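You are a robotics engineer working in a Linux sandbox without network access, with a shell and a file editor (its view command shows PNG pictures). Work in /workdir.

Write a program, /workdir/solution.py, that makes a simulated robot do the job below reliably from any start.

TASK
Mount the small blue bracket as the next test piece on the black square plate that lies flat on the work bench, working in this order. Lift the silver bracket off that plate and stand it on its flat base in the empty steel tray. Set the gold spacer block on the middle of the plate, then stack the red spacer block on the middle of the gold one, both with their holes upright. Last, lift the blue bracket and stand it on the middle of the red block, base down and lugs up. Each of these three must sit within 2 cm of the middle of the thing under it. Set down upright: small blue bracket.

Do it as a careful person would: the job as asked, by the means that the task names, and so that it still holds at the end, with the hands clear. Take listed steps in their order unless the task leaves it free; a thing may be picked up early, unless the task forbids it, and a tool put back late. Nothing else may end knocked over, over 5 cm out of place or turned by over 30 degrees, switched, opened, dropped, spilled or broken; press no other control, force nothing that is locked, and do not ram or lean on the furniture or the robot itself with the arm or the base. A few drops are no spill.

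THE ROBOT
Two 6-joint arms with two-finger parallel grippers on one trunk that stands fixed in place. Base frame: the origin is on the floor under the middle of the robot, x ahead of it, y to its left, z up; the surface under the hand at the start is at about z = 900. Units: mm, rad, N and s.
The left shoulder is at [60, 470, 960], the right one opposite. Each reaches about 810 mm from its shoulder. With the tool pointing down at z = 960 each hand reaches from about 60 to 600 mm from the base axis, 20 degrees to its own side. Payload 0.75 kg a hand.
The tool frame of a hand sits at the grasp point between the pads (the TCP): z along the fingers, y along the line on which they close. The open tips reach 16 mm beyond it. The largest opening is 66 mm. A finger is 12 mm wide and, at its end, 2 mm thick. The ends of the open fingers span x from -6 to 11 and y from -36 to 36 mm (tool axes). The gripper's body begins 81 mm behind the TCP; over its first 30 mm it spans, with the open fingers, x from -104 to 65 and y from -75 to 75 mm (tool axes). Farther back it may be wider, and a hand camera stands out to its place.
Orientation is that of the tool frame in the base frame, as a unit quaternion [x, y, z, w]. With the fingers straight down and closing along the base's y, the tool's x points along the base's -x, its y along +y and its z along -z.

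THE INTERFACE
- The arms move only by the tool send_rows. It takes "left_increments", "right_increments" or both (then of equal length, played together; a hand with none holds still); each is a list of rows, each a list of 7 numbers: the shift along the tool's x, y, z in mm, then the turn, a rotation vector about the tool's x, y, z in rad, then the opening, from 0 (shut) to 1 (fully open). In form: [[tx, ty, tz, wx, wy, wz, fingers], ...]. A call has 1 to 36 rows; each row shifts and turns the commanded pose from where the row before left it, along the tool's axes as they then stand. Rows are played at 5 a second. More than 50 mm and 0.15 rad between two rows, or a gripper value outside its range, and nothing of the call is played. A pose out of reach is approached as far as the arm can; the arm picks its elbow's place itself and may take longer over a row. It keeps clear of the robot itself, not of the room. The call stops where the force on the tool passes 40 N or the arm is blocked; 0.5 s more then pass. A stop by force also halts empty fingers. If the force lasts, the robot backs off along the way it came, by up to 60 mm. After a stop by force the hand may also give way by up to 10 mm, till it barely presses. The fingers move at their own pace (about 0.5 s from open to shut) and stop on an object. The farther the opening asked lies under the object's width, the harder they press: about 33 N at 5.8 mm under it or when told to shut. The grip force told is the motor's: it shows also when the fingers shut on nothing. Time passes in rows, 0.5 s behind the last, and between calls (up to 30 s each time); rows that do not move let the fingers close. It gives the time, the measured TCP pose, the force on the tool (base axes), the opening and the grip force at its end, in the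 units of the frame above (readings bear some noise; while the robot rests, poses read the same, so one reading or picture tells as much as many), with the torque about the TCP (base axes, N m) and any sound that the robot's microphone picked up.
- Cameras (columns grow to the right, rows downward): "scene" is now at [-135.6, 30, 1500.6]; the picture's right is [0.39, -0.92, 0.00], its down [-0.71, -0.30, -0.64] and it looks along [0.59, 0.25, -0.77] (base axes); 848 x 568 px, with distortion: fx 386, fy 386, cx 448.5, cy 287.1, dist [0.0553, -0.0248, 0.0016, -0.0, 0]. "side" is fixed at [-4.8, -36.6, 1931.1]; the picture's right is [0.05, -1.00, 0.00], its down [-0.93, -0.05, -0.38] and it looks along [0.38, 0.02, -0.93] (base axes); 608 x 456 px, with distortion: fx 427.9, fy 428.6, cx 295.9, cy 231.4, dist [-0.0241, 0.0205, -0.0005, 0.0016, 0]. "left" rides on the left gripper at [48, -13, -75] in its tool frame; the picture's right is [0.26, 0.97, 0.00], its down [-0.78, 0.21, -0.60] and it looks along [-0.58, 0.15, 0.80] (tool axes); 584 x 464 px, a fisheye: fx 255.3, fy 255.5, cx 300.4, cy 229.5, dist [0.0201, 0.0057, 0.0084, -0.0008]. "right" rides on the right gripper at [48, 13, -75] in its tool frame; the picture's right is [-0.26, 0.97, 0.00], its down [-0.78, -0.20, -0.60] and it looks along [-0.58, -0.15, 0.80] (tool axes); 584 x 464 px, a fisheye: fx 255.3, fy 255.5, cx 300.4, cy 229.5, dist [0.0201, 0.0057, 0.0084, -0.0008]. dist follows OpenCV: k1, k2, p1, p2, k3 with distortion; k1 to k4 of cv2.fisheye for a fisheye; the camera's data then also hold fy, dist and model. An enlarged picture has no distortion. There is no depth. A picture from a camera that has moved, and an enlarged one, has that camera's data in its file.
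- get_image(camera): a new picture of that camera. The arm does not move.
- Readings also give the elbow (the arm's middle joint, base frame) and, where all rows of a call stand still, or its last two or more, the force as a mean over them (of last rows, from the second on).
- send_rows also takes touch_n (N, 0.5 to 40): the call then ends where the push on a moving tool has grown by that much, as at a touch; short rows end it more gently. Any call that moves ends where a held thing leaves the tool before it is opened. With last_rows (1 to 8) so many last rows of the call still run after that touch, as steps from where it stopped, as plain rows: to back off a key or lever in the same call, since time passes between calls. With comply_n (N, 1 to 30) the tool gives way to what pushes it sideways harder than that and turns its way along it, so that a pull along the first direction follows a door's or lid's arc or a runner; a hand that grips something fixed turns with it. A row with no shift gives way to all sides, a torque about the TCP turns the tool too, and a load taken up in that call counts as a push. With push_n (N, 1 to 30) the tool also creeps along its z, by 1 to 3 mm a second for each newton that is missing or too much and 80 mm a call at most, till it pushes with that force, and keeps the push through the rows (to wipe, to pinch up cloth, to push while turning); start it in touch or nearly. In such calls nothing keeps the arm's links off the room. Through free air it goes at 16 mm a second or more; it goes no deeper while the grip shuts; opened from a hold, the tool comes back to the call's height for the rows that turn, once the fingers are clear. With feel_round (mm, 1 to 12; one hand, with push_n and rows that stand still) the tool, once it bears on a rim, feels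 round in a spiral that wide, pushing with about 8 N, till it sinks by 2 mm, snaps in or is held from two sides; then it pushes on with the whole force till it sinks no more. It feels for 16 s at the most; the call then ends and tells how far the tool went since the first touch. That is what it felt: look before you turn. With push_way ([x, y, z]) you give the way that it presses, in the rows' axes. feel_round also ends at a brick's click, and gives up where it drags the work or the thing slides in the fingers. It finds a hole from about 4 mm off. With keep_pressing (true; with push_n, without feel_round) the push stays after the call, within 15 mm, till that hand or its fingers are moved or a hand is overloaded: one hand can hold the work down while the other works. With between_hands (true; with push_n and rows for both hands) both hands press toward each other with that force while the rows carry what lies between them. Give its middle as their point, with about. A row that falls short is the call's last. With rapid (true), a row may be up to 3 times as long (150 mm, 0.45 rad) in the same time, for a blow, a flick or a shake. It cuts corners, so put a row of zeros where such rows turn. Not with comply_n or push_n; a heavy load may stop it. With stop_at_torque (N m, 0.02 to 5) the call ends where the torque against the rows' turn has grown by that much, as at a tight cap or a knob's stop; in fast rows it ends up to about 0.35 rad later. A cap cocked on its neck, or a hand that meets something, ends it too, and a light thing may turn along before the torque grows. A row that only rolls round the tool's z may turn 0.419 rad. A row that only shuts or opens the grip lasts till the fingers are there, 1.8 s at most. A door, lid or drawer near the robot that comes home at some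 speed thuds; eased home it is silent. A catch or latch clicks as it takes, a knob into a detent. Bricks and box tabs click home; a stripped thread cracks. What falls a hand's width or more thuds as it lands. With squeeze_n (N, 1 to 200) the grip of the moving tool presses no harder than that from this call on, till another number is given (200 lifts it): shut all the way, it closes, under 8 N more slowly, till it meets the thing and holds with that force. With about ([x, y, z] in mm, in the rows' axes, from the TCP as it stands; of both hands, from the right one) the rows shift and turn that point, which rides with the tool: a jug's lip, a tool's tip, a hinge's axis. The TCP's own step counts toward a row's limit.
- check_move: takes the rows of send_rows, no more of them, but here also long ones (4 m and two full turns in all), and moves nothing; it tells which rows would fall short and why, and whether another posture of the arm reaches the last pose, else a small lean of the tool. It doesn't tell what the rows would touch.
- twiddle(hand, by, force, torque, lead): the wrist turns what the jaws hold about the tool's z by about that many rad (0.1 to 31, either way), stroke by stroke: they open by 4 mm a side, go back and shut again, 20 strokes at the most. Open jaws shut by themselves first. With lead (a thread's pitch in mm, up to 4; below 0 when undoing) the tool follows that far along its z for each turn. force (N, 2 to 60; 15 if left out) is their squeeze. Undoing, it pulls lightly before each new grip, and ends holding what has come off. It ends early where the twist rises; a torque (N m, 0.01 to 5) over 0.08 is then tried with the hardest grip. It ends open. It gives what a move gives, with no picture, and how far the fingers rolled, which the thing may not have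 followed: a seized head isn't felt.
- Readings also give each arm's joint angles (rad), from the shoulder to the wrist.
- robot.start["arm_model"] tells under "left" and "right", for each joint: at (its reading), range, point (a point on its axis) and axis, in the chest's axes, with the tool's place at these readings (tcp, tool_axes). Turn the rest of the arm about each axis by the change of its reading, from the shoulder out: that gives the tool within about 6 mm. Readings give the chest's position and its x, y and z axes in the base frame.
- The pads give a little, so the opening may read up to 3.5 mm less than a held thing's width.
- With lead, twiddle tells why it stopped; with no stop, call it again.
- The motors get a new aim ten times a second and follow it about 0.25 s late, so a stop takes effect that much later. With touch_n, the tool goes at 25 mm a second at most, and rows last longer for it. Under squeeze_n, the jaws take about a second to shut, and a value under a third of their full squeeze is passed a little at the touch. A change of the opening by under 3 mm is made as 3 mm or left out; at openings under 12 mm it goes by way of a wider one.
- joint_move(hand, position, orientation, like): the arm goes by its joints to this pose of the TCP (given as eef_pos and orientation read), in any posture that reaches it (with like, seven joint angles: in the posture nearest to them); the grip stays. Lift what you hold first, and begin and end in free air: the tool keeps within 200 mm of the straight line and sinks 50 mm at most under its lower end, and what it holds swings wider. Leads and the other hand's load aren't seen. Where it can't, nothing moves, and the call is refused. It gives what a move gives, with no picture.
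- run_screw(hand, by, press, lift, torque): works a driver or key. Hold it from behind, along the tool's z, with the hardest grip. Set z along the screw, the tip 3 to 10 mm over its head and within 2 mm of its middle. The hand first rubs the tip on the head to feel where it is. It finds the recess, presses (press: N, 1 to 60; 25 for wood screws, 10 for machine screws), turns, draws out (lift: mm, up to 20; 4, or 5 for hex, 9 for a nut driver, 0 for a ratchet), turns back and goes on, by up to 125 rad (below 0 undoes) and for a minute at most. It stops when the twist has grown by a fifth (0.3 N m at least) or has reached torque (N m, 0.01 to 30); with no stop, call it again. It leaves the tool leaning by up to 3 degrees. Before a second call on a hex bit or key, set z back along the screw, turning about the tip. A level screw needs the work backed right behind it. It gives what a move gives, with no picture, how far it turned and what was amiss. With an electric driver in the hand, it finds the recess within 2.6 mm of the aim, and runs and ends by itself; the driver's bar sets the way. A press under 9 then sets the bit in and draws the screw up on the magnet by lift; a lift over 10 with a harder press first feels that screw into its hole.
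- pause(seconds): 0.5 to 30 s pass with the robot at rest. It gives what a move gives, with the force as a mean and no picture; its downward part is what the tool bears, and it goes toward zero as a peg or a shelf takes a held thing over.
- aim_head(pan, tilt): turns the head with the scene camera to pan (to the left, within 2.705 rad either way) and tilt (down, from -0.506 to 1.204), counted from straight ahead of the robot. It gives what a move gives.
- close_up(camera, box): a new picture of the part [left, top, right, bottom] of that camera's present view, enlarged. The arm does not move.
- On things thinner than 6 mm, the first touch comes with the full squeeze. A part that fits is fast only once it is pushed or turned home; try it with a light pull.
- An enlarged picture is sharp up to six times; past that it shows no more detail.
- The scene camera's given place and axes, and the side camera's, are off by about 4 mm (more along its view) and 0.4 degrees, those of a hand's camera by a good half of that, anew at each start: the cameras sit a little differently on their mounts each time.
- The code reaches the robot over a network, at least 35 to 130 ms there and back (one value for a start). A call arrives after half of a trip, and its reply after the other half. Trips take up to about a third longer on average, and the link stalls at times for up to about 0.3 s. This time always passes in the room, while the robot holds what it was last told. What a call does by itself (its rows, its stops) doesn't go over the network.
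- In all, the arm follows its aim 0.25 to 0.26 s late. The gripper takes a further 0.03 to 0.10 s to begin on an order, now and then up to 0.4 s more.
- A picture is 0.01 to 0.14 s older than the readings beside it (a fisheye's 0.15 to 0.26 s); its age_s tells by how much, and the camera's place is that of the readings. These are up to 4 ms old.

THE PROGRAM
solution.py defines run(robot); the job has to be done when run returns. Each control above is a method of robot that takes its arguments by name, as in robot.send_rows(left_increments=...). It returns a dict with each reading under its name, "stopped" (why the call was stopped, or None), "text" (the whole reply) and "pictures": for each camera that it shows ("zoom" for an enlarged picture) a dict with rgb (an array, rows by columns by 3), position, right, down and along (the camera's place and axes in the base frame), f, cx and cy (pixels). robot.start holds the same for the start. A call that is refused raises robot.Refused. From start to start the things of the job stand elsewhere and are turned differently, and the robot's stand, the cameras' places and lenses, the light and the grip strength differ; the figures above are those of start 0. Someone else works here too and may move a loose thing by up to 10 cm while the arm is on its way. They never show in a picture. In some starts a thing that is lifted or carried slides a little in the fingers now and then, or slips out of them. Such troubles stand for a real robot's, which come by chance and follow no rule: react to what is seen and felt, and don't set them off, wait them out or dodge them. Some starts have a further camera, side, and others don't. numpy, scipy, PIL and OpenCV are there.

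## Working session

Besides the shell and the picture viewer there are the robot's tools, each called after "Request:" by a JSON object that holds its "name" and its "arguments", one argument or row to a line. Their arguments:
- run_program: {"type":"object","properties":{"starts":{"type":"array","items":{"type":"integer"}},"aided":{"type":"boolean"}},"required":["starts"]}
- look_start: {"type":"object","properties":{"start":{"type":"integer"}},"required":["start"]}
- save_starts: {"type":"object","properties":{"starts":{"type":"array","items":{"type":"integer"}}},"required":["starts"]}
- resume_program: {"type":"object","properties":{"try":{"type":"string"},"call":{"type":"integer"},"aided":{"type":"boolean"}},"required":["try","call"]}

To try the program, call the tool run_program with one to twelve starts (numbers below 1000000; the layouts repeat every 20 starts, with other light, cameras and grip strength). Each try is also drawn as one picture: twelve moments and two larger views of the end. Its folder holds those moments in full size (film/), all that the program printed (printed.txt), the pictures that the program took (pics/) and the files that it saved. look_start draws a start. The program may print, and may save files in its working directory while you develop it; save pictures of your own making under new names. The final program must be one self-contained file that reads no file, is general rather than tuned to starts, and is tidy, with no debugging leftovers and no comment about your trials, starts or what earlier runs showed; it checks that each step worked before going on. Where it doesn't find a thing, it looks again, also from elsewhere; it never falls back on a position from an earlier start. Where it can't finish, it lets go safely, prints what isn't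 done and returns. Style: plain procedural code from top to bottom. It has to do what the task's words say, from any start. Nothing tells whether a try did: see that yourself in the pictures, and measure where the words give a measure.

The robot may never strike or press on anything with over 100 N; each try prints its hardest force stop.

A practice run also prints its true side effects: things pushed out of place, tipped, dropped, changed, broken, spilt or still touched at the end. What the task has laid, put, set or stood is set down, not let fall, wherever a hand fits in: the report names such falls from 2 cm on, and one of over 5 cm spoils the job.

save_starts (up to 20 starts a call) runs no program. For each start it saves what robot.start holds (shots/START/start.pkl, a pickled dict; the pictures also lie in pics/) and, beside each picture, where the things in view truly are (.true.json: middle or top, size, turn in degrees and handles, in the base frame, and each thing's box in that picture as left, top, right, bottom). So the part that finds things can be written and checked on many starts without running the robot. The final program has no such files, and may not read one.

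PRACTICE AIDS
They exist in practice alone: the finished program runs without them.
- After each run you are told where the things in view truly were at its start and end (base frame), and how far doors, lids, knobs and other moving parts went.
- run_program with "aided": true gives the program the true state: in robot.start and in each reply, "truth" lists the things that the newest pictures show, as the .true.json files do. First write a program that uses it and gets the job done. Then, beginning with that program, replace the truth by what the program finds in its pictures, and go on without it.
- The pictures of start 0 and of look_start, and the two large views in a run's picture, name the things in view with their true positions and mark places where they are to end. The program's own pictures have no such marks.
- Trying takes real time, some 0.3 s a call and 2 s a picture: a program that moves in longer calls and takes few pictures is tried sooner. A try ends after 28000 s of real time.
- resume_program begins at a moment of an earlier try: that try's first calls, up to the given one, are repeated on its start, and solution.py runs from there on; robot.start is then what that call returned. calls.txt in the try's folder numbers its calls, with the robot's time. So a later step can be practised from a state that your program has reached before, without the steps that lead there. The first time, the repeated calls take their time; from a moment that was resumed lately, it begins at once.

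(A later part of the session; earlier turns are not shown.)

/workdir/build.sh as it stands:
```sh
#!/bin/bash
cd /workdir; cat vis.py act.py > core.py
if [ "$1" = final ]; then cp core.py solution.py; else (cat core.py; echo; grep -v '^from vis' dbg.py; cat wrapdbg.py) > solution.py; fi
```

```bash
cd /workdir; cat vis.py
```

```text
from contextlib import suppress

import cv2
import numpy as np
from scipy.spatial import ConvexHull
from scipy.spatial.transform import Rotation

BENCH = 900.0
UP = np.array([0.0, 0.0, 1.0])
DOWN = np.diag([-1.0, 1.0, -1.0])
TRAY_FLOOR = 4.0
CELL = 4.0
MAP = np.stack(np.meshgrid(np.arange(160, 720, CELL), np.arange(-660, 660, CELL), [BENCH + 10], indexing="ij"), -1)[:, :, 0]
SURE = dict(blue=0.6, red=0.6, gold=0.55, plate=0.6, tray=0.55, silver=0.55)
LOOSE = ("silver", "gold", "red", "blue")
BLOCKS = ("gold", "red")
MATCHED, GONE = 0.4, 0.22
CLUTTER = 12.0
RELAY_COST = 5.0
DOUBT_FIRST, DOUBT_MOVED, DOUBT_NEAR = np.array([[12, 0.07], [7, 0.025], [2, 0.01]])


class Trouble(Exception):
    """A step did not go as planned."""


# ---------------------------------------------------------------- poses

def turn(vector):
    return Rotation.from_rotvec(vector).as_matrix()


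def turn_of(matrix):
    return Rotation.from_matrix(matrix).as_rotvec()


def pose(axes, place):
    out = np.eye(4)
    out[:3, :3], out[:3, 3] = axes, place
    return out


def apply(frame, points):
    return points @ frame[:3, :3].T + frame[:3, 3]


def shifted(frame, by):
    return pose(frame[:3, :3], frame[:3, 3] + by)


def upright(place):
    return pose(np.eye(3), place)


def unit(v):
    return v / np.maximum(np.linalg.norm(v, axis=-1, keepdims=True), 1e-9)


# ---------------------------------------------------------------- shapes

def edge(a, b, face1, face2, smooth=False, pitch=2.5):
    """Samples of an edge: point, direction, the two faces' normals, and whether it shows only in outline."""
    count = max(1, int(round(np.linalg.norm(b - a) / pitch)))
    return [np.r_[a + (b - a) * (i + 0.5) / count, unit(b - a), face1, face2, smooth] for i in range(count)]


def ring(middle, radius, normal):
    u = unit(np.cross(normal, [0.6, 0.5, 0.3]))
    v = np.cross(normal, u)
    return [np.r_[middle + radius * (u * np.cos(a) + v * np.sin(a)), v * np.cos(a) - u * np.sin(a), normal, normal, 0]
            for a in np.arange(10) * np.pi / 5]


def prism(outline, along, pitch=2.5):
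    """Edges and corners of a convex outline swept by a vector."""
    outline, along = np.array(outline, float), np.array(along, float)
    axis = unit(along)
    ahead = np.roll(outline, -1, 0)
    sides = unit(np.cross(ahead - outline, axis))
    sides *= np.sign(sides[0] @ (outline[0] - outline.mean(0)))
    edges = []
    for i, (a, b) in enumerate(zip(outline, ahead)):
        edges += edge(a, b, sides[i], -axis, pitch=pitch) + edge(a + along, b + along, sides[i], axis, pitch=pitch)
        edges += edge(a, a + along, sides[i], sides[i - 1], sides[i] @ sides[i - 1] > 0.7, pitch)
    return edges, np.vstack([outline, outline + along])


def box(x, y, low, high, pitch=2.5):
    return prism([[x, y, low], [-x, y, low], [-x, -y, low], [x, -y, low]], [0, 0, high - low], pitch)


def shape(size, edges, solids, chamfer=0.0):
    edges = np.array(edges).reshape(-1, 13)
    sharp = (edges[:, 6:9] * edges[:, 9:12]).sum(1) < 0.5
    edges[sharp, :3] -= chamfer * (edges[sharp, 6:9] + edges[sharp, 9:12])
    return dict(size=np.array(size, float), edges=edges, solids=solids, corners=np.vstack(solids),
                planes=[np.unique(ConvexHull(s).equations.round(4), axis=0) for s in solids])


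def block_shape():
    edges, solid = box(20, 20, -12.5, 12.5)
    return shape([40, 40, 25], edges + ring(12.5 * UP, 3.3, UP) + ring(-12.5 * UP, 3.3, -UP), [solid], 0.45)


def bracket_shape():
    edges, base = box(35, 14, -19, -11)
    solids = [base]
    arc = [(14 * np.cos(a), 5 + 14 * np.sin(a)) for a in np.linspace(0, np.pi, 11)]
    for side in (-1, 1):
        lug_edges, lug = prism([[x, 7.2 * side, z] for x, z in [(17, -11)] + arc + [(-17, -11)]], [0, 6.8 * side, 0])
        out = np.array([0.0, side, 0.0])
        edges += lug_edges + ring(14 * out + 5 * UP, 4.5, out) + ring(7.2 * out + 5 * UP, 4.5, -out)
        edges += ring(np.array([26.0 * side, 0, -11]), 2.75, UP)
        solids.append(lug)
    return shape([70, 28, 38], edges, solids, 0.2)


def plate_shape():
    edges, solid = box(40, 40, -2.5, 2.5, 3.5)
    return shape([80, 80, 5], edges, [solid], 0.1)


def tray_shape():
    rim = [[sx * 91 + 9 * np.cos(a), sy * 53.5 + 9 * np.sin(a), -9.7]
           for k, (sx, sy) in enumerate([(1, 1), (-1, 1), (-1, -1), (1, -1)]) for a in (k + np.arange(4) / 3) * np.pi / 2]
    edges, _ = prism(rim, [0, 0, 20.7], 7)
    walls = [box(100, 1.5, -11, 11)[1] + [0, 61 * s, 0] for s in (-1, 1)]
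    walls += [box(1.5, 62.5, -11, 11)[1] + [98.5 * s, 0, 0] for s in (-1, 1)]
    return shape([200, 125, 22], edges, [w * [0.97, 0.97, 1] for w in walls], 0.5)


def finger_shape(side):
    """The room that a finger takes in a picture, measured from its pad."""
    tip, knuckle, boss, root = ([[x, side * y, z] for x in xs for y in ys] for xs, ys, z in (
        ((-8, 13), (0.5, 6), 18), ((-10, 24), (0.5, 24), -33), ((-10, 28), (10, 36), -36), ((-12, 28), (2, 40), -80)))
    return shape([0, 0, 0], [], [np.array(tip + knuckle, float), np.array(knuckle + boss + root, float)])


SHAPES = dict(gold=block_shape(), red=block_shape(), silver=bracket_shape(), blue=bracket_shape(),
              plate=plate_shape(), tray=tray_shape(), finger1=finger_shape(1), finger2=finger_shape(-1))


# ---------------------------------------------------------------- pictures

def view(picture, fix):
    """A picture with its camera's corrected pose and its colour gradients."""
    light = np.log(picture["rgb"].astype(np.float32) + 20)
    red, green, blue = cv2.split(cv2.GaussianBlur(light, (0, 0), 1.0))
    tones = cv2.merge([(red + green + blue) / 3, red - green, 0.7 * ((red + green) / 2 - blue)])
    axes = np.array([picture["right"], picture["down"], picture["along"]], float).T
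    return dict(picture, fix=fix, frame=fix @ pose(Rotation.from_matrix(axes).as_matrix(), picture["position"]),
                gx=cv2.Sobel(tones, cv2.CV_32F, 1, 0, scale=1 / 8), gy=cv2.Sobel(tones, cv2.CV_32F, 0, 1, scale=1 / 8))


def project(pic, points):
    q = (points - pic["frame"][:3, 3]) @ pic["frame"][:3, :3]
    x, y, z = q[..., 0], q[..., 1], q[..., 2]
    k = pic.get("dist", np.zeros(5))
    if pic.get("model") == "fisheye":
        r = np.maximum(np.hypot(x, y), 1e-9)
        a = np.minimum(np.arctan2(r, z), 1.5)
        a2 = a * a
        scale = a * (1 + a2 * (k[0] + a2 * (k[1] + a2 * (k[2] + a2 * k[3])))) / r
        x, y = x * scale, y * scale
    else:
        x, y = x / np.maximum(z, 1), y / np.maximum(z, 1)
        r2 = np.minimum(x * x + y * y, 2.5)
        scale = 1 + r2 * (k[0] + r2 * (k[1] + r2 * k[4]))
        x, y = (x * scale + 2 * k[2] * x * y + k[3] * (r2 + 2 * x * x),
                y * scale + 2 * k[3] * x * y + k[2] * (r2 + 2 * y * y))
    return np.stack([pic["cx"] + pic["f"] * x, pic["cy"] + pic.get("fy", pic["f"]) * y], -1)


def sample(image, uv):
    flat = uv.reshape(len(uv), -1, 2).astype(np.float32)
    out = cv2.remap(image, flat, None, cv2.INTER_LINEAR, borderMode=cv2.BORDER_CONSTANT)
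    return out.reshape(uv.shape[:-1] + image.shape[2:])


def screened(eye, points, name, frame):
    """Which points the named thing hides from the eye."""
    back = np.linalg.inv(frame)
    eye, points = apply(back, eye), apply(back, points)
    out = np.zeros(len(points), bool)
    for planes in SHAPES[name]["planes"]:
        start = planes[:, :3] @ eye + planes[:, 3] + 0.7
        slope = (points - eye) @ planes[:, :3].T
        meet = -start / np.where(np.abs(slope) < 1e-9, 1e-9, slope)
        enter = np.where(slope < 0, meet, 0).max(1)
        leave = np.where(slope >= 0, meet, 1).min(1)
        out |= enter < np.minimum(leave, 1)
    return out


def seen_edges(pic, name, things):
    """The edge samples of a thing that the camera sees: points, normals in the picture and weights."""
    frame, eye = things[name], pic["frame"][:3, 3]
    e = SHAPES[name]["edges"]
    points, axes = apply(frame, e[:, :3]), frame[:3, :3]
    to_eye = unit(eye - points) @ axes
    facing1, facing2 = (e[:, 6:9] * to_eye).sum(1), (e[:, 9:12] * to_eye).sum(1)
    outline = (facing1 > 0) != (facing2 > 0)
    keep = outline | (np.minimum(facing1, facing2) > 0.15) & (e[:, 12] == 0)
    points, ways, outline = points[keep], e[keep, 3:6] @ axes.T, outline[keep]
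    uv = project(pic, points)
    run = project(pic, points + 0.5 * ways) - uv
    height, width = pic["rgb"].shape[:2]
    keep = (uv > 4).all(1) & (uv < [width - 5, height - 5]).all(1)
    for other, other_frame in things.items():
        keep &= ~screened(eye, points, other, other_frame)
    if pic.get("model") == "fisheye":
        keep &= np.hypot(*(uv - [pic["cx"], pic["cy"]]).T) < 1.12 * pic["f"]
    length = np.linalg.norm(run, axis=1)
    weight = np.where(outline, 1.0, 0.6) * length / max(length.max(initial=0), 1e-9)
    return points[keep], unit(run[keep] @ [[0, 1], [-1, 0]]), weight[keep]


def strength(gx, gy, nx, ny):
    """From 0 to 1: how much the gradients look like an edge with this normal."""
    across = ((gx * nx + gy * ny) ** 2).sum(-1)
    whole = (gx * gx + gy * gy).sum(-1) + 1e-9
    return (across / whole) ** 3 * across / (across + 0.03 ** 2), across


def find_edges(pic, uv, normals, reach):
    """For each sample, the offset along its normal to the likeliest edge, and that edge's strength."""
    steps = np.arange(-reach - 1, reach + 1.01, 0.5)
    line = uv[:, None] + normals[:, None] * steps[:, None]
    power, across = strength(sample(pic["gx"], line), sample(pic["gy"], line),
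                             normals[:, 0, None, None], normals[:, 1, None, None])
    peak = (across[:, 1:-1] >= across[:, :-2]) & (across[:, 1:-1] > across[:, 2:])
    worth = peak * power[:, 1:-1] * across[:, 1:-1] ** 0.15 * np.exp(-0.5 * (steps[1:-1] / (0.7 * reach)) ** 2)
    best, rows = worth.argmax(1) + 1, np.arange(len(uv))
    a, b, c = across[rows, best - 1], across[rows, best], across[rows, best + 1]
    fine = np.clip(0.5 * (a - c) / np.minimum(a - 2 * b + c, -1e-12), -0.5, 0.5)
    return steps[best] + 0.5 * fine, power[rows, best] * (worth.max(1) > 0)


def edge_maps(pic, spread):
    """For eight edge directions, how near each pixel is to such an edge."""
    maps = []
    kernel = cv2.getStructuringElement(cv2.MORPH_ELLIPSE, (2 * spread + 1,) * 2)
    for a in np.arange(8) * np.pi / 8:
        power = strength(pic["gx"], pic["gy"], np.float32(np.cos(a)), np.float32(np.sin(a)))[0]
        maps.append(cv2.GaussianBlur(cv2.dilate(power, kernel), (0, 0), 0.5 + spread / 2))
    return np.array(maps)


def shift_scores(pic, maps, edges, shifts):
    """How well the edge samples match the picture when moved by each of the shifts."""
    points, normals, weight = edges
    uv = np.rint(project(pic, points + shifts[:, None])).astype(int)
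    way = np.rint(np.arctan2(normals[:, 1], normals[:, 0]) * 8 / np.pi).astype(int) % 8
    hits = maps[way, uv[..., 1].clip(0, maps.shape[1] - 1), uv[..., 0].clip(0, maps.shape[2] - 1)]
    return hits @ weight / max(weight.sum(), 1e-9)


def grid(*ranges):
    return np.stack(np.meshgrid(*ranges), -1).reshape(-1, len(ranges))


def support(pic, name, things):
    """The share of a thing's expected edges that the picture shows, and how much of it is in view."""
    points, normals, weight = seen_edges(pic, name, things)
    if len(points) < 8:
        return 0.0, 0.0
    offset, power = find_edges(pic, project(pic, points), normals, 3)
    return float(weight @ (power * np.exp(-(offset / 2.0) ** 4)) / weight.sum()), float(weight.sum())


def fit(pic, things, groups, reaches, judged=None):
    """Moves groups of things until their edges lie on the picture's.

    A group is (names, frame, sigmas): its things move as one, and sigmas tells how far
    they may be expected to move along and about each axis of the frame."""
    things = dict(things)
    names = judged or [n for n in things if any(n in g[0] for g in groups)]
    prior = 1 / np.maximum(np.concatenate([g[2] for g in groups]), 1e-6)
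    total = np.zeros(len(prior))
    for reach in reaches:
        rows, offsets, weights = [], [], []
        for name in names:
            points, normals, weight = seen_edges(pic, name, things)
            if len(points) < 8:
                continue
            uv = project(pic, points)
            offset, power = find_edges(pic, uv, normals, reach)
            slope = np.stack([((project(pic, points + 0.1 * d) - uv) * normals).sum(1) / 0.1 for d in np.eye(3)], 1)
            rows.append(np.hstack([np.c_[slope @ f[:3, :3], np.cross(points - f[:3, 3], slope) @ f[:3, :3]]
                                   * (name in members) for members, f, _ in groups]))
            offsets.append(offset)
            weights.append(weight * power)
        if not rows:
            break
        rows, offsets, weights = np.vstack(rows), np.concatenate(offsets), np.concatenate(weights)
        step = np.zeros(len(prior))
        for scale in (0.6 * reach, 0.4 * reach, 0.3 * reach, 0.25 * reach):
            w = 0.1 * weights / (1 + ((offsets - rows @ step) / max(scale, 0.8)) ** 2) ** 2
            step = np.linalg.solve(rows.T @ (rows * w[:, None]) + np.diag(prior ** 2),
                                   rows.T @ (w * offsets) - prior ** 2 * total)
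        total += step
        for (members, f, _), part in zip(groups, step.reshape(-1, 6)):
            for name in members:
                things[name] = f @ pose(turn(part[3:]), part[:3]) @ np.linalg.inv(f) @ things[name]
    return things


# ---------------------------------------------------------------- finding things with the head camera

def corners(name, frame):
    return apply(frame, SHAPES[name]["corners"])


def surface(name, frame):
    """The height at which something put on this thing rests."""
    heights = corners(name, frame)[:, 2]
    return heights.min() + TRAY_FLOOR if name == "tray" else heights.max()


def lies_over(point, name, frame, margin=0.0):
    """Whether a point, seen from above, is at least margin inside the thing's outline."""
    outline = cv2.convexHull(corners(name, frame)[:, :2].astype(np.float32))
    return cv2.pointPolygonTest(outline, (float(point[0]), float(point[1])), True) >= margin


def along_ray(eye, point, height):
    return eye + (point - eye) * (height - eye[2]) / (point[2] - eye[2])


def map_cell(points):
    return (points[..., 1::-1] - MAP[0, 0, 1::-1]) / CELL


def tones_at(pic, points):
    """Brightness, redness and blueness at these points, on a log scale."""
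    light = np.log(sample(cv2.GaussianBlur(pic["rgb"].astype(np.float32), (0, 0), 0.6), project(pic, points)) + 10)
    return np.stack([light.mean(-1), light[..., 0] - light[..., 1], light[..., 2] - light[..., 1]], -1)


def colour_classes(tones):
    """What each point may belong to, from its tones less those of the bench."""
    bright, red, blue = np.moveaxis(tones, -1, 0)
    grey = (np.abs(red) < 0.15) & (blue > 0.2) & (blue < 0.85)
    bench = (np.abs(red) < 0.08) & (np.abs(blue) < 0.2) & (bright > -0.55) & (bright < 0.3)
    return dict(red=red > 0.6, blue=(blue > 0.85) & (red < 0.1), bench=bench, tray=grey,
                gold=(red < 0.6) & ((red > 0.1) | (bright > 0.2) & (red > 0.035)),
                plate=0.5 * ~bench + 0.5 * (grey & (bright < -0.5)), silver=(np.abs(red) < 0.15) & (blue < 0.85) & ~bench)


def likely_places(name, classes):
    """Places on the bench where a patch of the thing's colour and size stands out, the best first."""
    half = SHAPES[name]["size"][:2] / 2 + SHAPES[name]["size"][2] / 6
    span = int((np.hypot(*half) + 16) / CELL)
    x, y = np.mgrid[-span:span + 1, -span:span + 1] * CELL
    best = np.zeros(MAP.shape[:2], np.float32)
    for a in np.arange(12) * np.pi / 12:
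        out = np.maximum(np.abs(x * np.cos(a) + y * np.sin(a)) - half[0], np.abs(y * np.cos(a) - x * np.sin(a)) - half[1])
        inner, border = out < 0, (out > 5) & (out < 16)
        kernel = (inner / inner.sum() - border / border.sum()).astype(np.float32)
        best = np.maximum(best, cv2.filter2D(classes[name].astype(np.float32), -1, kernel))
    places = []
    while len(places) < 3 and best.max() > 0.2:
        places.append(MAP[np.unravel_index(best.argmax(), best.shape)])
        best[np.linalg.norm(MAP - places[-1], axis=-1) < 50] = 0
    return places


def overview(robot, camera, fix):
    """A whole picture, with the bench's tone and the colour classes over the map of the bench."""
    whole = view(robot.get_image(camera=camera)["pictures"][camera], fix)
    tones = tones_at(whole, MAP)
    bench = np.median(tones[(np.abs(MAP[..., 0] - 430) < 120) & (np.abs(MAP[..., 1]) < 300)], axis=0)
    return dict(whole, camera=camera, bench=bench, classes=colour_classes(tones - bench))


def close_up(robot, whole, point):
    height, width = whole["rgb"].shape[:2]
    ends = project(whole, point + np.outer([-160, 160], whole["frame"][:3, 0]))
    half = np.clip(np.linalg.norm(ends[1] - ends[0]) / 2, 30, width / 2) * np.array([1, height / width])
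    middle = np.clip(project(whole, point), half, [width, height] - half)
    box = np.r_[middle - half, middle + half].astype(int).tolist()
    picture = robot.close_up(camera=whole["camera"], box=box)["pictures"]["zoom"]
    return dict(view(picture, whole["fix"]), bench=whole["bench"])


def halved(pic):
    rgb = cv2.resize(pic["rgb"], None, fx=0.5, fy=0.5, interpolation=cv2.INTER_AREA)
    return view(dict(pic, rgb=rgb, f=pic["f"] / 2, cx=pic["cx"] / 2 - 0.25, cy=pic["cy"] / 2 - 0.25), pic["fix"])


def matches(pic, name, around, radius, attitude, things):
    """Poses near a place at which the thing's edges match the picture."""
    small = halved(pic)
    maps, eye, size = edge_maps(small, 2), pic["frame"][:3, 3], SHAPES[name]["size"]
    shifts = grid(*[np.arange(-radius, radius + 1, 2.5)] * 2, [0])
    flat = attitude[2, 2] == 1
    period = np.pi * (2 if not flat else 0.5 if size[0] == size[1] else 1)
    levels = (2, 28, 54) if flat and name in ("gold", "red", "blue") else (0,)
    give = 0.03 if flat else 0.1
    for level in levels:
        middle = along_ray(eye, around, BENCH + level + np.abs(attitude[2]) @ size / 2)
        trials = []
        for yaw in np.linspace(0, period, int(period * np.hypot(*size[:2]) / 11), endpoint=False):
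            frame = pose(turn(yaw * UP) @ attitude, middle)
            edges = seen_edges(small, name, {**(things if radius < 40 else {}), name: frame})
            if len(edges[0]) >= 20:
                scores = shift_scores(small, maps, [e[::1 + len(e) // 90] for e in edges], shifts)
                trials.append((scores.max(), shifted(frame, shifts[scores.argmax()])))
        for _, frame in sorted(trials, key=lambda t: -t[0])[:2 if len(levels) > 1 else 4]:
            sight = unit(frame[:3, 3] - eye)
            across = unit(np.cross(sight, UP))
            ray = pose(np.array([across, np.cross(sight, across), sight]).T, frame[:3, 3])
            groups = [([name], ray, [5, 5, 10, 0, 0, 0]), ([name], upright(frame[:3, 3]), [0, 0, 0, give, give, 0.2])]
            yield fit(pic, {**things, name: frame}, groups, (9, 7, 5, 4, 3, 3))[name]


def likeness(pic, name, things):
    """How far the picture shows the thing, as a multiple of what makes it sure; nothing if the colour is wrong."""
    points = seen_edges(pic, name, things)[0]
    if len(points) < 8:
        return 0.0
    tones = tones_at(pic, points + 2.5 * unit(things[name][:3, 3] - points))
    return support(pic, name, things)[0] / SURE[name] * (colour_classes(tones - pic["bench"])[name].mean() > 0.3)


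def recognise(robot, whole, name, things):
    """Looks closely at where the thing was last. Gives its pose and the picture if it is still there."""
    pic = close_up(robot, whole, things[name][:3, 3])
    things = fit(pic, things, [([name], upright(things[name][:3, 3]), [3, 3, 0, 0, 0, 0.08])], (14, 10, 7, 5, 4, 3, 3))
    return (things[name], pic) if likeness(pic, name, things) > 0.85 else None


def search(robot, whole, name, found, enough):
    """Looks closely at the likely places in turn. Gives the thing's pose and the picture that shows it, or None."""
    things = {n: frame for n, (frame, _) in found.items()}
    places = [(place, 25) for place in likely_places(name, whole["classes"])]
    if name == "silver":
        places = [(things[n][:3, 3], radius) for n, radius in (("plate", 40), ("tray", 90)) if n in things] + places
    if name == "gold" and "red" in things:
        places.insert(1, (things["red"][:3, 3] - 25 * UP, 15))
    attitudes = turn([[0, 0, 0], [np.pi / 2, 0, 0], [0, 0.3, 0], [0.5, 0, 0]] if name in LOOSE else [[0, 0, 0]])
    best = (0.0, None, None)
    for around, radius in places:
        pic = close_up(robot, whole, around)
        for attitude in attitudes:
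            for frame in matches(pic, name, around, radius, attitude, things):
                best = max(best, (likeness(pic, name, {**things, name: frame}), frame, pic), key=lambda t: t[0])
            if best[0] > 1:
                return best[1:]
    return best[1:] if best[0] > enough else None


def levelled(axes):
    """The nearest attitude that lies flat on a face, unless the thing plainly leans."""
    k = np.abs(axes[2]).argmax()
    way = np.cross(axes[:, k] * np.sign(axes[2, k]), UP)
    return turn(way) @ axes if np.linalg.norm(way) < 0.12 else axes


def bring_to_rest(found, head):
    """One camera leaves the distance open; each thing is moved along its ray until it rests on something."""
    def order(name):
        return name in LOOSE, np.linalg.norm(along_ray(head, found[name][0][:3, 3], BENCH) - head)

    things = {}
    for name in sorted(found, key=order):
        frame, pic = found[name]
        eye, axes = pic["frame"][:3, 3], levelled(frame[:3, :3])
        above = -corners(name, pose(axes, 0))[:, 2].min()
        middle = along_ray(eye, frame[:3, 3], BENCH + above)
        for other in sorted(things, key=lambda n: surface(n, things[n])):
            raised = along_ray(eye, frame[:3, 3], surface(other, things[other]) + above)
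            if name in LOOSE and lies_over(raised, other, things[other]):
                middle = raised
        things[name] = pose(axes, middle)
    for name, (_, pic) in found.items():
        things = fit(pic, things, [([name], upright(things[name][:3, 3]), [3, 3, 0, 0, 0, 0.1])], (4, 3, 3))
    return things


def room_map(whole, things):
    """For each cell of the map, the distance to the bench's edge or to anything on it but the known things."""
    free = whole["classes"]["bench"].astype(np.uint8)
    for name, frame in things.items():
        shadow = np.array([along_ray(whole["frame"][:3, 3], p, BENCH + 10) for p in corners(name, frame)])
        outline = cv2.convexHull(np.rint(map_cell(shadow)).astype(np.int32))
        cv2.polylines(cv2.fillConvexPoly(free, outline, 1), [outline], True, 1, 5)
    free = np.pad(cv2.medianBlur(free, 3)[1:-1, 1:-1], 1)
    return CELL * cv2.distanceTransform(free, cv2.DIST_L2, 5)
```

```bash
cd /workdir; sed -n 296,400p act.py; cat dbg.py; cat wrapdbg.py; cat lg.py
```

```text
    world = [(resting, centre, np.repeat(doubt, 3))]
    trials = [scene]
    edges = [np.concatenate(part) for part in zip(*[seen_edges(pic, n, scene) for n in near])]
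    if doubt[0] > DOUBT_NEAR[0] and len(edges[0]) > 30:
        span = np.linspace(-2.5, 2.5, 21)
        shifts = grid(span, span, span[2::4])
        scores = shift_scores(pic, maps, [e[::1 + len(e) // 150] for e in edges], doubt[0] * shifts)
        best = doubt[0] * shifts[(scores - 0.01 * (shifts ** 2).sum(1)).argmax()]
        trials.append(fit(pic, {**scene, **{n: shifted(scene[n], best) for n in resting}}, world, (8, 6, 4, 4), near))
    trials = [fit(pic, trial, world, (10, 8, 6, 4, 3, 3)) for trial in trials]
    return max(trials, key=lambda trial: sum(np.prod(support(pic, n, trial)) for n in resting))


def match_held(pic, maps, scene, name, tool):
    """Finds how the thing sits between the pads; it can slide along them and swing about them."""
    shifts = grid(np.arange(-16, 17, 2.0), [-2, 0, 2], np.arange(-16, 17, 2.0)) @ tool[:3, :3].T
    trials = []
    for swing in np.arange(-0.4, 0.41, 0.1):
        frame = pose(turn(swing * tool[:3, 1]) @ scene[name][:3, :3], scene[name][:3, 3])
        scores = shift_scores(pic, maps, [e[::2] for e in seen_edges(pic, name, {**scene, name: frame})], shifts)
        trials.append((scores.max(), shifted(frame, shifts[scores.argmax()])))
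    frames = [scene[name]] + [f for _, f in sorted(trials, key=lambda t: -t[0])[:2]]
    fits = [fit(pic, {**scene, name: f}, [([name], pose(tool[:3, :3], f[:3, 3]), [3, 2, 3, 0.015, 0.08, 0.015])],
                (10, 8, 6, 4, 4, 3)) for f in frames]
    shares = np.array([support(pic, name, f)[0] for f in fits])
    return fits[(shares + [0.04, 0, 0]).argmax()][name]


def confirm(robot, job, arm, focus):
    """Looks, and makes sure that the thing aimed at and its neighbours are still in their places."""
    if arm["held"] and arm["width"] < EMPTY:
        raise Trouble(f"the {TITLES[arm['held']]} has left the fingers")
    for name, (share, amount) in look(robot, arm, job["things"], focus).items():
        least = MATCHED if name == focus else GONE if amount > 30 and not job["setbacks"] else 0
        if share < least * np.clip((amount - 10) / 30, 0, 1):
            raise Trouble(f"the {TITLES[name]} is not where it was seen")


def survey(robot, job):
    """Finds all things anew with the head's camera, and with the hands' cameras what that one does not show."""
    known = job["things"]
    holder = next((arm for arm in job["arms"].values() if arm["held"]), None)
    wanted = [n for n in SURE if not (holder and holder["held"] == n)]
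    head = overview(robot, "scene", np.eye(4))
    expected = {n: known[n] for n in wanted if n in known}
    found = {name: hit for name in expected if (hit := recognise(robot, head, name, expected))}
    for arm in [None] + ([] if holder else list(job["arms"].values())):
        whole = head
        if arm:
            play(robot, arm, [np.r_[330, 0.35 * arm["shoulder"][1], BENCH + 230, 0, 0, 0]])
            arm["doubt"] = DOUBT_FIRST
            if found:
                look(robot, arm, bring_to_rest(found, head["frame"][:3, 3]))
            whole = overview(robot, arm["hand"], camera_fix(arm))
        for name in wanted:
            if name not in found and (hit := search(robot, whole, name, found, 1.0 if holder else 0.7)):
                found[name] = hit
        if arm:
            park(robot, arm)
        if len(found) == len(wanted):
            break
    things = bring_to_rest(found, head["frame"][:3, 3])
    job["things"], job["room"] = {**known, **things}, room_map(head, things)
    return [n for n in wanted if n not in found]


# ---------------------------------------------------------------- planning

HEADINGS = np.radians(np.arange(-180, 180, 10))
LEANS = np.radians(np.arange(-45, 51, 5))


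def tool_place(name, axes, middle, bottom):
    """Where the tool must be to have the thing's middle between its pads and its tips just off the ground."""
    tips = np.maximum(*[-(axes @ [x, 0, 16])[..., 2] for x in (-6, 11)])
    place = middle - axes @ [2.5, 0, 7]
    place[..., 2] = bottom + tips + TIP_GAP[name]
    return place


def grips(name):
    """Ways to hold the thing so that it can be stood up: its pose in the tool's frame, the width there and a cost.

    A block may be held either way up, and a bracket, if need be, by the ends of its lugs."""
    size = SHAPES[name]["size"]
    for quarter in range(4):
        for axes in tool_axes(quarter * np.pi / 2, LEANS):
            grip = np.linalg.inv(pose(axes, tool_place(name, axes, np.zeros(3), -size[2] / 2)))
            if name in BLOCKS:
                yield grip @ pose(DOWN, 0), size[1], 0
            if name in BLOCKS or quarter in (0, 2):
                yield grip, size[1], 0
            elif abs(axes[2, 0]) > 0.4:
                yield shifted(grip, 9 * UP), LUG_LENGTH, 20


def strain_table(arm, name, spots):
    """The strain of standing the thing at each spot, for each heading and lean."""
    axes = tool_axes(HEADINGS[:, None], LEANS)[None].repeat(len(spots), 0)
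    spots = np.array(spots).reshape(-1, 1, 1, 3)
    places = tool_place(name, axes, spots, spots[..., 2])
    return strain(arm, axes, places), axes, places


def best_set_down(job, name, table, lean, opening, extra):
import cv2,numpy as np
from vis import *
def truth_things(truth,ref=None):
    out={};blocks=[]
    for t in truth:
        n={'plain bracket':'silver','small blue bracket':'blue','black test plate':'plate','steel parts tray':'tray','spacer block':'block'}.get(t['name'])
        if t['name']=='parts tray': out.setdefault('tray',pose(turn(UP*np.radians(t['yaw'])),np.array(t['top'])+[0,0,8]))
        if not n: continue
        c=np.array(t['centre'],float); c[2]=np.mean(t['foot_top_z'])
        P=pose(turn(UP*np.radians(t['yaw'])),c)
        if n=='block': blocks.append(P)
        else: out[n]=P
    if len(blocks)==2:
        blocks.sort(key=lambda P:P[1,3]); out['gold'],out['red']=blocks
    return out
def draw(pic,things,scale=1,names=None):
    im=cv2.resize(pic['rgb'][...,::-1],None,fx=scale,fy=scale,interpolation=cv2.INTER_CUBIC).copy()
    if pic.get('hidden') is not None:
        cs,_=cv2.findContours(cv2.resize((pic['hidden']>0).astype(np.uint8),im.shape[1::-1]),cv2.RETR_LIST,cv2.CHAIN_APPROX_NONE); cv2.drawContours(im,cs,-1,(255,255,0),1)
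    for n in names or things:
        if n.startswith('finger'): continue
        p,nr,w=seen_edges(pic,n,things)
        if len(p)==0: continue
        for u,v in (project(pic,p)+.5)*scale-.5: cv2.circle(im,(int(round(u*8)),int(round(v*8))),6,(255,0,255),-1,cv2.LINE_AA,3)
    return im


# ======== debug wrapper
import time, pickle, traceback
_run = run
_L = open('log.txt','w')
def P(*a): print(*a,file=_L,flush=True)
_S = dict(t=0,truth=None,k=0,recs=[])
np.set_printoptions(precision=1,suppress=True,linewidth=220)
class _R:
    def __init__(s,r): s._r=r; s.start=r.start; s.Refused=r.Refused; s.n=0
    def __getattr__(s,n):
        f=getattr(s._r,n)
        def g(**kw):
            r=f(**kw); s.n+=1; _S['n']=s.n
            if 't' in r: _S['t']=r['t']; _S['reply']=r
            if 'truth' in r: _S['truth']=r['truth']
            if r.get('pictures'): _S['pic']=list(r['pictures'].values())[0]
            if n=='send_rows':
                h='left' if 'left_increments' in kw else 'right'
                _S.setdefault('moves',[]).append(dict(n=s.n,hand=h,rows=kw[h+'_increments'],**{k:v for k,v in r.items() if k not in('pictures','truth')}))
                extra=[l for l in r['text'].split('\n') if not l.startswith(('t:','stops so far','left_','right_','chest','head','left joints','right joints'))]
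                if r['stopped'] or extra: P('   !!',r['stopped'],extra)
            return r
        return g
def _wrap(name,after):
    f=globals()[name]
    def g(*a,**k):
        t=time.process_time(); r=f(*a,**k); after(r,a,time.process_time()-t); return r
    globals()[name]=g
def _n(arm,T): 
    v=to_numbers(arm,T); return np.r_[v[:3],np.degrees(v[3:])]
def _tr(): 
    return [(t['name'][:6],t['centre'],t['yaw'],t['tilt']) for t in (_S['truth'] or []) if t['name'] in ('plain bracket','small blue bracket','spacer block','black test plate','steel parts tray')]
def _a_play(r,a,dt):
    arm=a[1]; rep=_S['reply']
    P(f"  #{_S['n']} t{_S['t']:.0f} play {arm['hand'][0]} n{len(a[2])} goal",_n(arm,to_pose(a[2][-1])),'miss',_n(arm,tool_pose(arm))-_n(arm,to_pose(a[2][-1])),'lead',arm['command'][:3]-arm['read'][:3,3],'F',np.array(rep[arm['hand']+'_force']),'w',arm['width'],'s',(arm['ways']>0)*1)
_wrap('play',_a_play)
def _a_survey(r,a,dt):
    P(f"#{_S['n']} t{_S['t']:.0f} SURVEY cpu {dt:.1f}",{n:(np.round(f[:3,3]).astype(int).tolist(),int(np.degrees(np.arctan2(f[1,0],f[0,0]))),int(np.degrees(np.arccos(np.clip(f[2,2],-1,1))))) for n,f in a[1]['things'].items()},'missing',r)
    if _S['truth']: P('   truth',_tr())
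_wrap('survey',_a_survey)
def _a_rest(th,a,dt):
    found=a[0]
    ims=[cv2.resize(draw(p,th),(636,428)) for n,(f,p) in found.items()]
    ims+=[np.zeros((428,636,3),np.uint8)]*(6-len(ims))
    cv2.imwrite(f"d{_S['n']:03d}_survey.jpg",np.vstack([np.hstack(ims[:3]),np.hstack(ims[3:])]))
    P('   sup',{n:round(support(p,n,th)[0],2) for n,(f,p) in found.items()},'dz',{n:round(float(f[2,3]-th[n][2,3])) for n,(f,p) in found.items()})
_wrap('bring_to_rest',_a_rest)
def _a_plan(r,a,dt):
    arm=a[0]['arms'][r['hand']]
    P(f"PLAN {a[1]}->{a[2]} cpu {dt:.1f}",{k:(np.round(v,1) if not isinstance(v,(str,type(None))) else v) for k,v in r.items() if k!='grip'},'pick',_n(arm,a[0]['things'][a[1]]@np.linalg.inv(r['grip'])))
_wrap('plan',_a_plan)
_sup=support
def support(pic,n,th):
    _S['last']=(pic,th); return _sup(pic,n,th)
_look=look
def look(robot,arm,things,names=None,*x):
    import copy
    pre=dict(arm=copy.deepcopy(arm),things=copy.deepcopy(things),names=names,x=x)
    t=time.process_time(); r=_look(robot,arm,things,names,*x); dt=time.process_time()-t
    pic,sc=_S['last']
    pre.update(pic={k:v for k,v in _S['pic'].items() if k!='rgb'},n=_S['n'],truth=_S['truth'])
    _S['recs'].append(pre)
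    cv2.imwrite(f"d{_S['n']:03d}_look.jpg",draw(pic,sc,1.5))
    g=''
    if arm['held']:
        G=arm['grip']; g=f"grip {G[:3,3]} up {np.degrees(np.arctan2(-G[0,2],-G[2,2])):.1f} {np.degrees(np.arcsin(G[1,2])):.1f} bottom {corners(arm['held'],tool_pose(arm)@G)[:,2].min():.1f}"
    P(f" #{_S['n']} look {names} ->",{n[:2]:'%.2f/%.0f'%v for n,v in r.items()},f"cpu {dt:.1f} err",arm['error'][0],np.degrees(arm['error'][1]),'mount %.1f'%arm['mount'][1],{n[:2]:'%.2f/%.0f'%_sup(pic,n,sc) for n in things if _sup(pic,n,sc)[1]>0 and n not in r},g)
    return r
def _a_fing(r,a,dt):
    P(f"  #{_S['n']} fingers {a[2]} -> {a[1]['width']}", 'tool',_n(a[1],tool_pose(a[1])))
    if _S['truth']: P('   truth',_tr())
_wrap('set_fingers',_a_fing)
_print=print
def print(*a,**k):
    if 'file' not in k: _print('SAYS',*a,file=_L)
    _print(*a,**k)
def run(robot):
    try: _run(_R(robot))
    except Exception:
        P(traceback.format_exc()); raise
    finally:
        P('END t',_S['t']); pickle.dump(_S['recs'],open('looks.pkl','wb')); pickle.dump(dict(start={k:v for k,v in robot.start.items() if k!='pictures'},moves=_S.get('moves')),open('moves.pkl','wb'))
import sys,re,glob
# compact view of a log: python3 lg.py run start [kinds] [from] [to]
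d=glob.glob(f'runs/{int(sys.argv[1]):03d}_start{sys.argv[2]}')[0]
kinds=sys.argv[3] if len(sys.argv)>3 else 'S'
lo,hi=(int(sys.argv[4]),int(sys.argv[5])) if len(sys.argv)>5 else (0,9999)
n=0
for l in open(d+'/log.txt'):
    m=re.search(r'#(\d+)',l)
    if m: n=int(m.group(1))
    if not lo<=n<=hi: continue
    k='p' if ' play ' in l else 'l' if ' look ' in l else 't' if l.strip().startswith('truth') else 'f' if ' fingers ' in l and '#' in l else 'v' if 'SURVEY' in l or l.strip().startswith('sup') else 'S'
    if k in kinds or k=='S':
        l=re.sub(r'np\.float64\(([^)]*)\)',r'\1',l); l=re.sub(r'cpu \S+ ','',l); l=l.replace("'",'').replace('array','')
        l=re.sub(r'\[ +','[',l); l=re.sub(r' +',' ',l); l=re.sub(r'\. ',' ',l)
        print(l.strip()[:330])
```

```bash
cd /workdir; sed -n 226,297p act.py; ./build.sh; cat harness.py >> solution.py; echo "MESS=[(_rim,'silver','tray',0,10,0),(_rim,'blue','plate',0,-4,1)]" >> solution.py
```

```text
    for numbers in path:
        swept = apply(to_pose(within_reach(arm, numbers)), points)
        under = np.max([np.where(beside(swept, b) < 22, b[3], BENCH + CLUTTER) for b in boxes], axis=0)
        needed = numbers[2] + (under + margin - swept[:, 2]).max()
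        numbers[2] = needed if arm["held"] else max(needed, numbers[2])
    path[-1, 2] = max(path[-1, 2], end[2])
    steps = np.arange(count)
    path[:, 2] = (path[:, 2] - 14 * np.abs(steps[:, None] - steps)).max(1)
    if path[0, 2] > start[2] + 3:
        settle(robot, arm, to_pose(path[0]))
    play(robot, arm, [within_reach(arm, numbers) for numbers in path[1:]])
    arm["doubt"] = np.maximum(arm["doubt"], DOUBT_MOVED if abs(end[4] - start[4]) < 0.65 else DOUBT_FIRST)


def park(robot, arm):
    """Takes the hand up and to its own side, out of the head camera's way."""
    goal = pose(DOWN, arm["shoulder"] + [240, 0, 170])
    if np.linalg.norm(arm["read"][:3, 3] - goal[:3, 3]) < 40:
        return
    here = to_numbers(arm, tool_pose(arm))
    if here[2] < BENCH + 150:
        settle(robot, arm, shifted(tool_pose(arm), 35 * UP), 10, 10)
        here[2] = BENCH + 160
        play(robot, arm, [within_reach(arm, here)])
    play(robot, arm, [to_numbers(arm, goal)])


# ---------------------------------------------------------------- looking with the hand's camera

def camera_fix(arm):
    """What takes the given place of the hand's camera to its true one."""
    return tool_pose(arm) @ upright(arm["mount"]) @ np.linalg.inv(arm["read"])


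def look(robot, arm, things, focus=None):
    """Matches the hand's picture with the known things, which tells where the hand truly is and how it holds.

    Gives the support of each thing that is near."""
    picture = robot.get_image(camera=arm["hand"])["pictures"][arm["hand"]]
    pic, tool, held = view(picture, camera_fix(arm)), tool_pose(arm), arm["held"]
    scene = dict(things, finger1=tool @ upright([0, arm["width"] / 2, 0]), finger2=tool @ upright([0, -arm["width"] / 2, 0]))
    maps = edge_maps(pic, 3)
    if held:
        scene[held] = tool @ arm["grip"]
        arm["grip"] = np.linalg.inv(tool) @ match_held(pic, maps, scene, held, tool)
        # The pads hold the thing in their middle, so any offset across them is the camera's.
        arm["mount"][1] = np.clip(arm["mount"][1] - arm["grip"][1, 3], -6, 6)
        arm["grip"][1, 3] = 0
        pic, scene[held] = view(picture, camera_fix(arm)), tool @ arm["grip"]
    resting = [n for n in things if n != held]
    near = [n for n in resting if n == focus or lies_over(tool[:3, 3], n, things[n], -75)]
    scene = match_resting(pic, maps, scene, resting, near or resting, upright(tool[:3, 3]), arm["doubt"])
    anchor = next(n for n in resting if n != focus)
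    if focus:
        scene = fit(pic, scene, [(resting, upright(tool[:3, 3]), np.repeat(arm["doubt"], 3) / 2),
                                 ([focus], upright(scene[focus][:3, 3]), [1, 1, 0, 0, 0, 0.03])], (4, 3, 3))
    seen = {n: support(pic, n, scene) for n in near or resting}
    shares, amounts = np.array(list(seen.values())).T
    if shares @ amounts > MATCHED * max(amounts.sum(), 10):
        back = things[anchor] @ np.linalg.inv(scene[anchor])
        if focus:
            things[focus] = back @ scene[focus]
        true = back @ tool
        error = np.array([true[:3, 3] - arm["read"][:3, 3], turn_of(true[:3, :3] @ arm["read"][:3, :3].T)])
        arm["error"], arm["doubt"] = error @ turn(bearing(arm, arm["read"][:3, 3]) * UP), DOUBT_NEAR
    return {n: seen[n] for n in near}


def match_resting(pic, maps, scene, resting, near, centre, doubt):
    """Moves all resting things as one until they lie on the picture."""
    world = [(resting, centre, np.repeat(doubt, 3))]
    trials = [scene]
```

Request:
{"name": "run_program", "arguments": {
  "starts": [4,9,2],
  "aided": true
}}

```text
start 4: the program ran to its end; ended at 227 s after 253 calls; force stops 0; side effects: none; picture: runs/015_start4/film.png
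truly, at the start (base frame, mm): plain bracket middle [470.0, -9.0, 924.0], turned -90.0 degrees; parts tray top [517.0, -209.0, 903.0], turned -24.0 degrees; spacer block middle [339.0, -9.0, 912.0], turned 49.0 degrees; black test plate middle [470.0, -9.0, 902.0], turned -90.0 degrees; spacer block middle [390.0, 189.0, 912.0], turned -158.0 degrees; small blue bracket middle [467.0, 135.0, 919.0], turned 0.0 degrees; steel parts tray middle [517.0, -209.0, 911.0], turned -24.0 degrees; hose offcut middle [565.0, 31.0, 905.0], turned -90.0 degrees; pusher middle [625.0, 213.0, 921.0], slid to 0.0 (shut 0.0, open 112.0)
truly, at the end (base frame, mm): plain bracket middle [520.0, -207.0, 923.0], turned -151.0 degrees; parts tray top [517.0, -209.0, 903.0], turned -24.0 degrees; spacer block middle [480.0, -10.0, 917.0], turned 9.0 degrees; black test plate middle [470.0, -9.0, 902.0], turned -90.0 degrees; spacer block middle [479.0, -11.0, 942.0], turned -121.0 degrees; small blue bracket middle [418.0, -9.0, 922.0], turned -90.0 degrees; spanner middle [572.0, -419.0, 904.0], turned -93.0 degrees; hex key middle [562.0, -579.0, 902.0], turned -87.0 degrees; steel parts tray middle [517.0, -209.0, 911.0], turned -24.0 degrees
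truly, parts that move: pusher slides from 0 (shut) to 112 (open) mm: 0 at the start, 0 to 0 on the way, 0 at the end; clamp jaw slides from 0 (shut) to 58 (open) mm: 0 at the start, 0 to 0 on the way, 0 at the end; lift platen slides from 0 (shut) to 100 (open) mm: 100 at the start, 100 to 100 on the way, 100 at the end; air start button slides from 0 (shut) to 3 (open) mm: -0 at the start, -0 to -0 on the way, -0 at the end; air vent button slides from 0 (shut) to 3 (open) mm: -0 at the start, -0 to -0 on the way, -0 at the end; lift lever turns from -25 (shut) to 25 (open) degrees: 25 at the start, 25 to 25 on the way, 25 at the end
Setback: the blue bracket is not where it was seen.
Setback: the blue bracket is not where it was seen.
Setback: no hand can take the blue bracket to its place.
Setback: no hand can take the blue bracket to its place.
Setback: no hand can take the blue bracket to its place.
Setback: no hand can take the blue bracket to its place.
Setback: no hand can take the blue bracket to its place.
Setback: no hand can take the blue bracket to its place.
Not done: the blue bracket was not seen standing on the red block.

start 9: the program ran to its end; ended at 263 s after 240 calls; force stops 0; side effects: none; picture: runs/015_start9/film.png
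truly, at the start (base frame, mm): plain bracket middle [420.0, -47.0, 924.0], turned -90.0 degrees; parts tray top [381.0, -362.0, 903.0], turned -6.0 degrees; spacer block middle [296.0, 5.0, 912.0], turned 69.0 degrees; black test plate middle [420.0, -47.0, 902.0], turned -90.0 degrees; spacer block middle [359.0, 92.0, 912.0], turned -119.0 degrees; small blue bracket middle [444.0, 113.0, 919.0], turned 0.0 degrees; steel parts tray middle [381.0, -362.0, 911.0], turned -6.0 degrees; hose offcut middle [515.0, -7.0, 905.0], turned -90.0 degrees; pusher middle [575.0, 263.0, 921.0], slid to 0.0 (shut 0.0, open 112.0); lift platen middle [685.0, -309.0, 1181.0], slid to 100.0 (shut 0.0, open 100.0); spanner middle [522.0, -457.0, 904.0], turned -93.0 degrees; air start button middle [666.0, -398.0, 938.0], slid to -0.0 (shut 0.0, open 3.0)
truly, at the end (base frame, mm): plain bracket middle [382.0, -359.0, 923.0], turned -160.0 degrees; parts tray top [381.0, -362.0, 903.0], turned -6.0 degrees; spacer block middle [296.0, 5.0, 912.0], turned 69.0 degrees; black test plate middle [420.0, -47.0, 902.0], turned -90.0 degrees; spacer block middle [359.0, 92.0, 912.0], turned -119.0 degrees; small blue bracket middle [369.0, -45.0, 922.0], turned -90.0 degrees; steel parts tray middle [381.0, -362.0, 911.0], turned -6.0 degrees; spanner middle [522.0, -457.0, 904.0], turned -93.0 degrees; hex key middle [512.0, -617.0, 902.0], turned -87.0 degrees; pusher middle [575.0, 263.0, 921.0], slid to 0.0 (shut 0.0, open 112.0); air vent button middle [666.0, -438.0, 938.0], slid to -0.0 (shut 0.0, open 3.0); air start button middle [666.0, -398.0, 938.0], slid to -0.0 (shut 0.0, open 3.0); lift platen middle [685.0, -309.0, 1181.0], slid to 100.0 (shut 0.0, open 100.0)
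truly, parts that move: pusher slides from 0 (shut) to 112 (open) mm: 0 at the start, 0 to 0 on the way, 0 at the end; lift platen slides from 0 (shut) to 100 (open) mm: 100 at the start, 100 to 100 on the way, 100 at the end; air start button slides from 0 (shut) to 3 (open) mm: -0 at the start, -0 to -0 on the way, -0 at the end; air vent button slides from 0 (shut) to 3 (open) mm: -0 at the start, -0 to -0 on the way, -0 at the end; clamp jaw slides from 0 (shut) to 58 (open) mm: 0 at the start, 0 to 0 on the way, 0 at the end
Setback: the blue bracket is not where it was seen.
Setback: the blue bracket is not where it was seen.
Setback: the blue bracket is not where it was seen.
Setback: the blue bracket is not where it was seen.
Setback: the blue bracket is not where it was seen.
Setback: the blue bracket is not where it was seen.
Not done: the gold block was not seen standing on the black plate.
Not done: the red block was not seen standing on the gold block.
Not done: the blue bracket was not seen standing on the red block.

start 2: the program ran to its end; ended at 146 s after 147 calls; force stops 0; side effects: none; picture: runs/015_start2/film.png
truly, at the start (base frame, mm): plain bracket middle [470.0, -59.0, 924.0], turned -90.0 degrees; parts tray top [474.0, -257.0, 903.0], turned -169.0 degrees; spacer block middle [321.0, -187.0, 912.0], turned 38.0 degrees; black test plate middle [470.0, -59.0, 902.0], turned -90.0 degrees; spacer block middle [415.0, 165.0, 912.0], turned -147.0 degrees; small blue bracket middle [493.0, 44.0, 919.0], turned 0.0 degrees; steel parts tray middle [474.0, -257.0, 911.0], turned -169.0 degrees; hose offcut middle [565.0, -19.0, 905.0], turned -90.0 degrees; pusher middle [625.0, 313.0, 921.0], slid to 0.0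 (shut 0.0, open 112.0)
truly, at the end (base frame, mm): plain bracket middle [552.0, -242.0, 935.0], turned -170.0 degrees; parts tray top [474.0, -257.0, 903.0], turned -169.0 degrees; spacer block middle [321.0, -187.0, 912.0], turned 38.0 degrees; black test plate middle [470.0, -59.0, 902.0], turned -90.0 degrees; spacer block middle [415.0, 165.0, 912.0], turned -147.0 degrees; small blue bracket middle [422.0, -56.0, 922.0], turned -90.0 degrees; spanner middle [572.0, -469.0, 904.0], turned -93.0 degrees; steel parts tray middle [474.0, -257.0, 911.0], turned -169.0 degrees; hex key middle [562.0, -629.0, 902.0], turned -87.0 degrees; pusher middle [625.0, 313.0, 921.0], slid to 0.0 (shut 0.0, open 112.0)
truly, parts that move: pusher slides from 0 (shut) to 112 (open) mm: 0 at the start, 0 to 0 on the way, 0 at the end; lift platen slides from 0 (shut) to 100 (open) mm: 100 at the start, 100 to 100 on the way, 100 at the end; air start button slides from 0 (shut) to 3 (open) mm: -0 at the start, -0 to -0 on the way, -0 at the end; air vent button slides from 0 (shut) to 3 (open) mm: -0 at the start, -0 to -0 on the way, -0 at the end; clamp jaw slides from 0 (shut) to 58 (open) mm: 0 at the start, 0 to 0 on the way, 0 at the end
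Setback: no hand can take the silver bracket to its place.
Setback: no hand can take the silver bracket to its place.
Setback: no hand can take the silver bracket to its place.
Setback: no hand can take the silver bracket to its place.
Setback: no hand can take the silver bracket to its place.
Setback: no hand can take the silver bracket to its place.
Not done: the silver bracket was not seen standing on the steel tray.
Not done: the gold block was not seen standing on the black plate.
Not done: the red block was not seen standing on the gold block.
Not done: the blue bracket was not seen standing on the red block.
```

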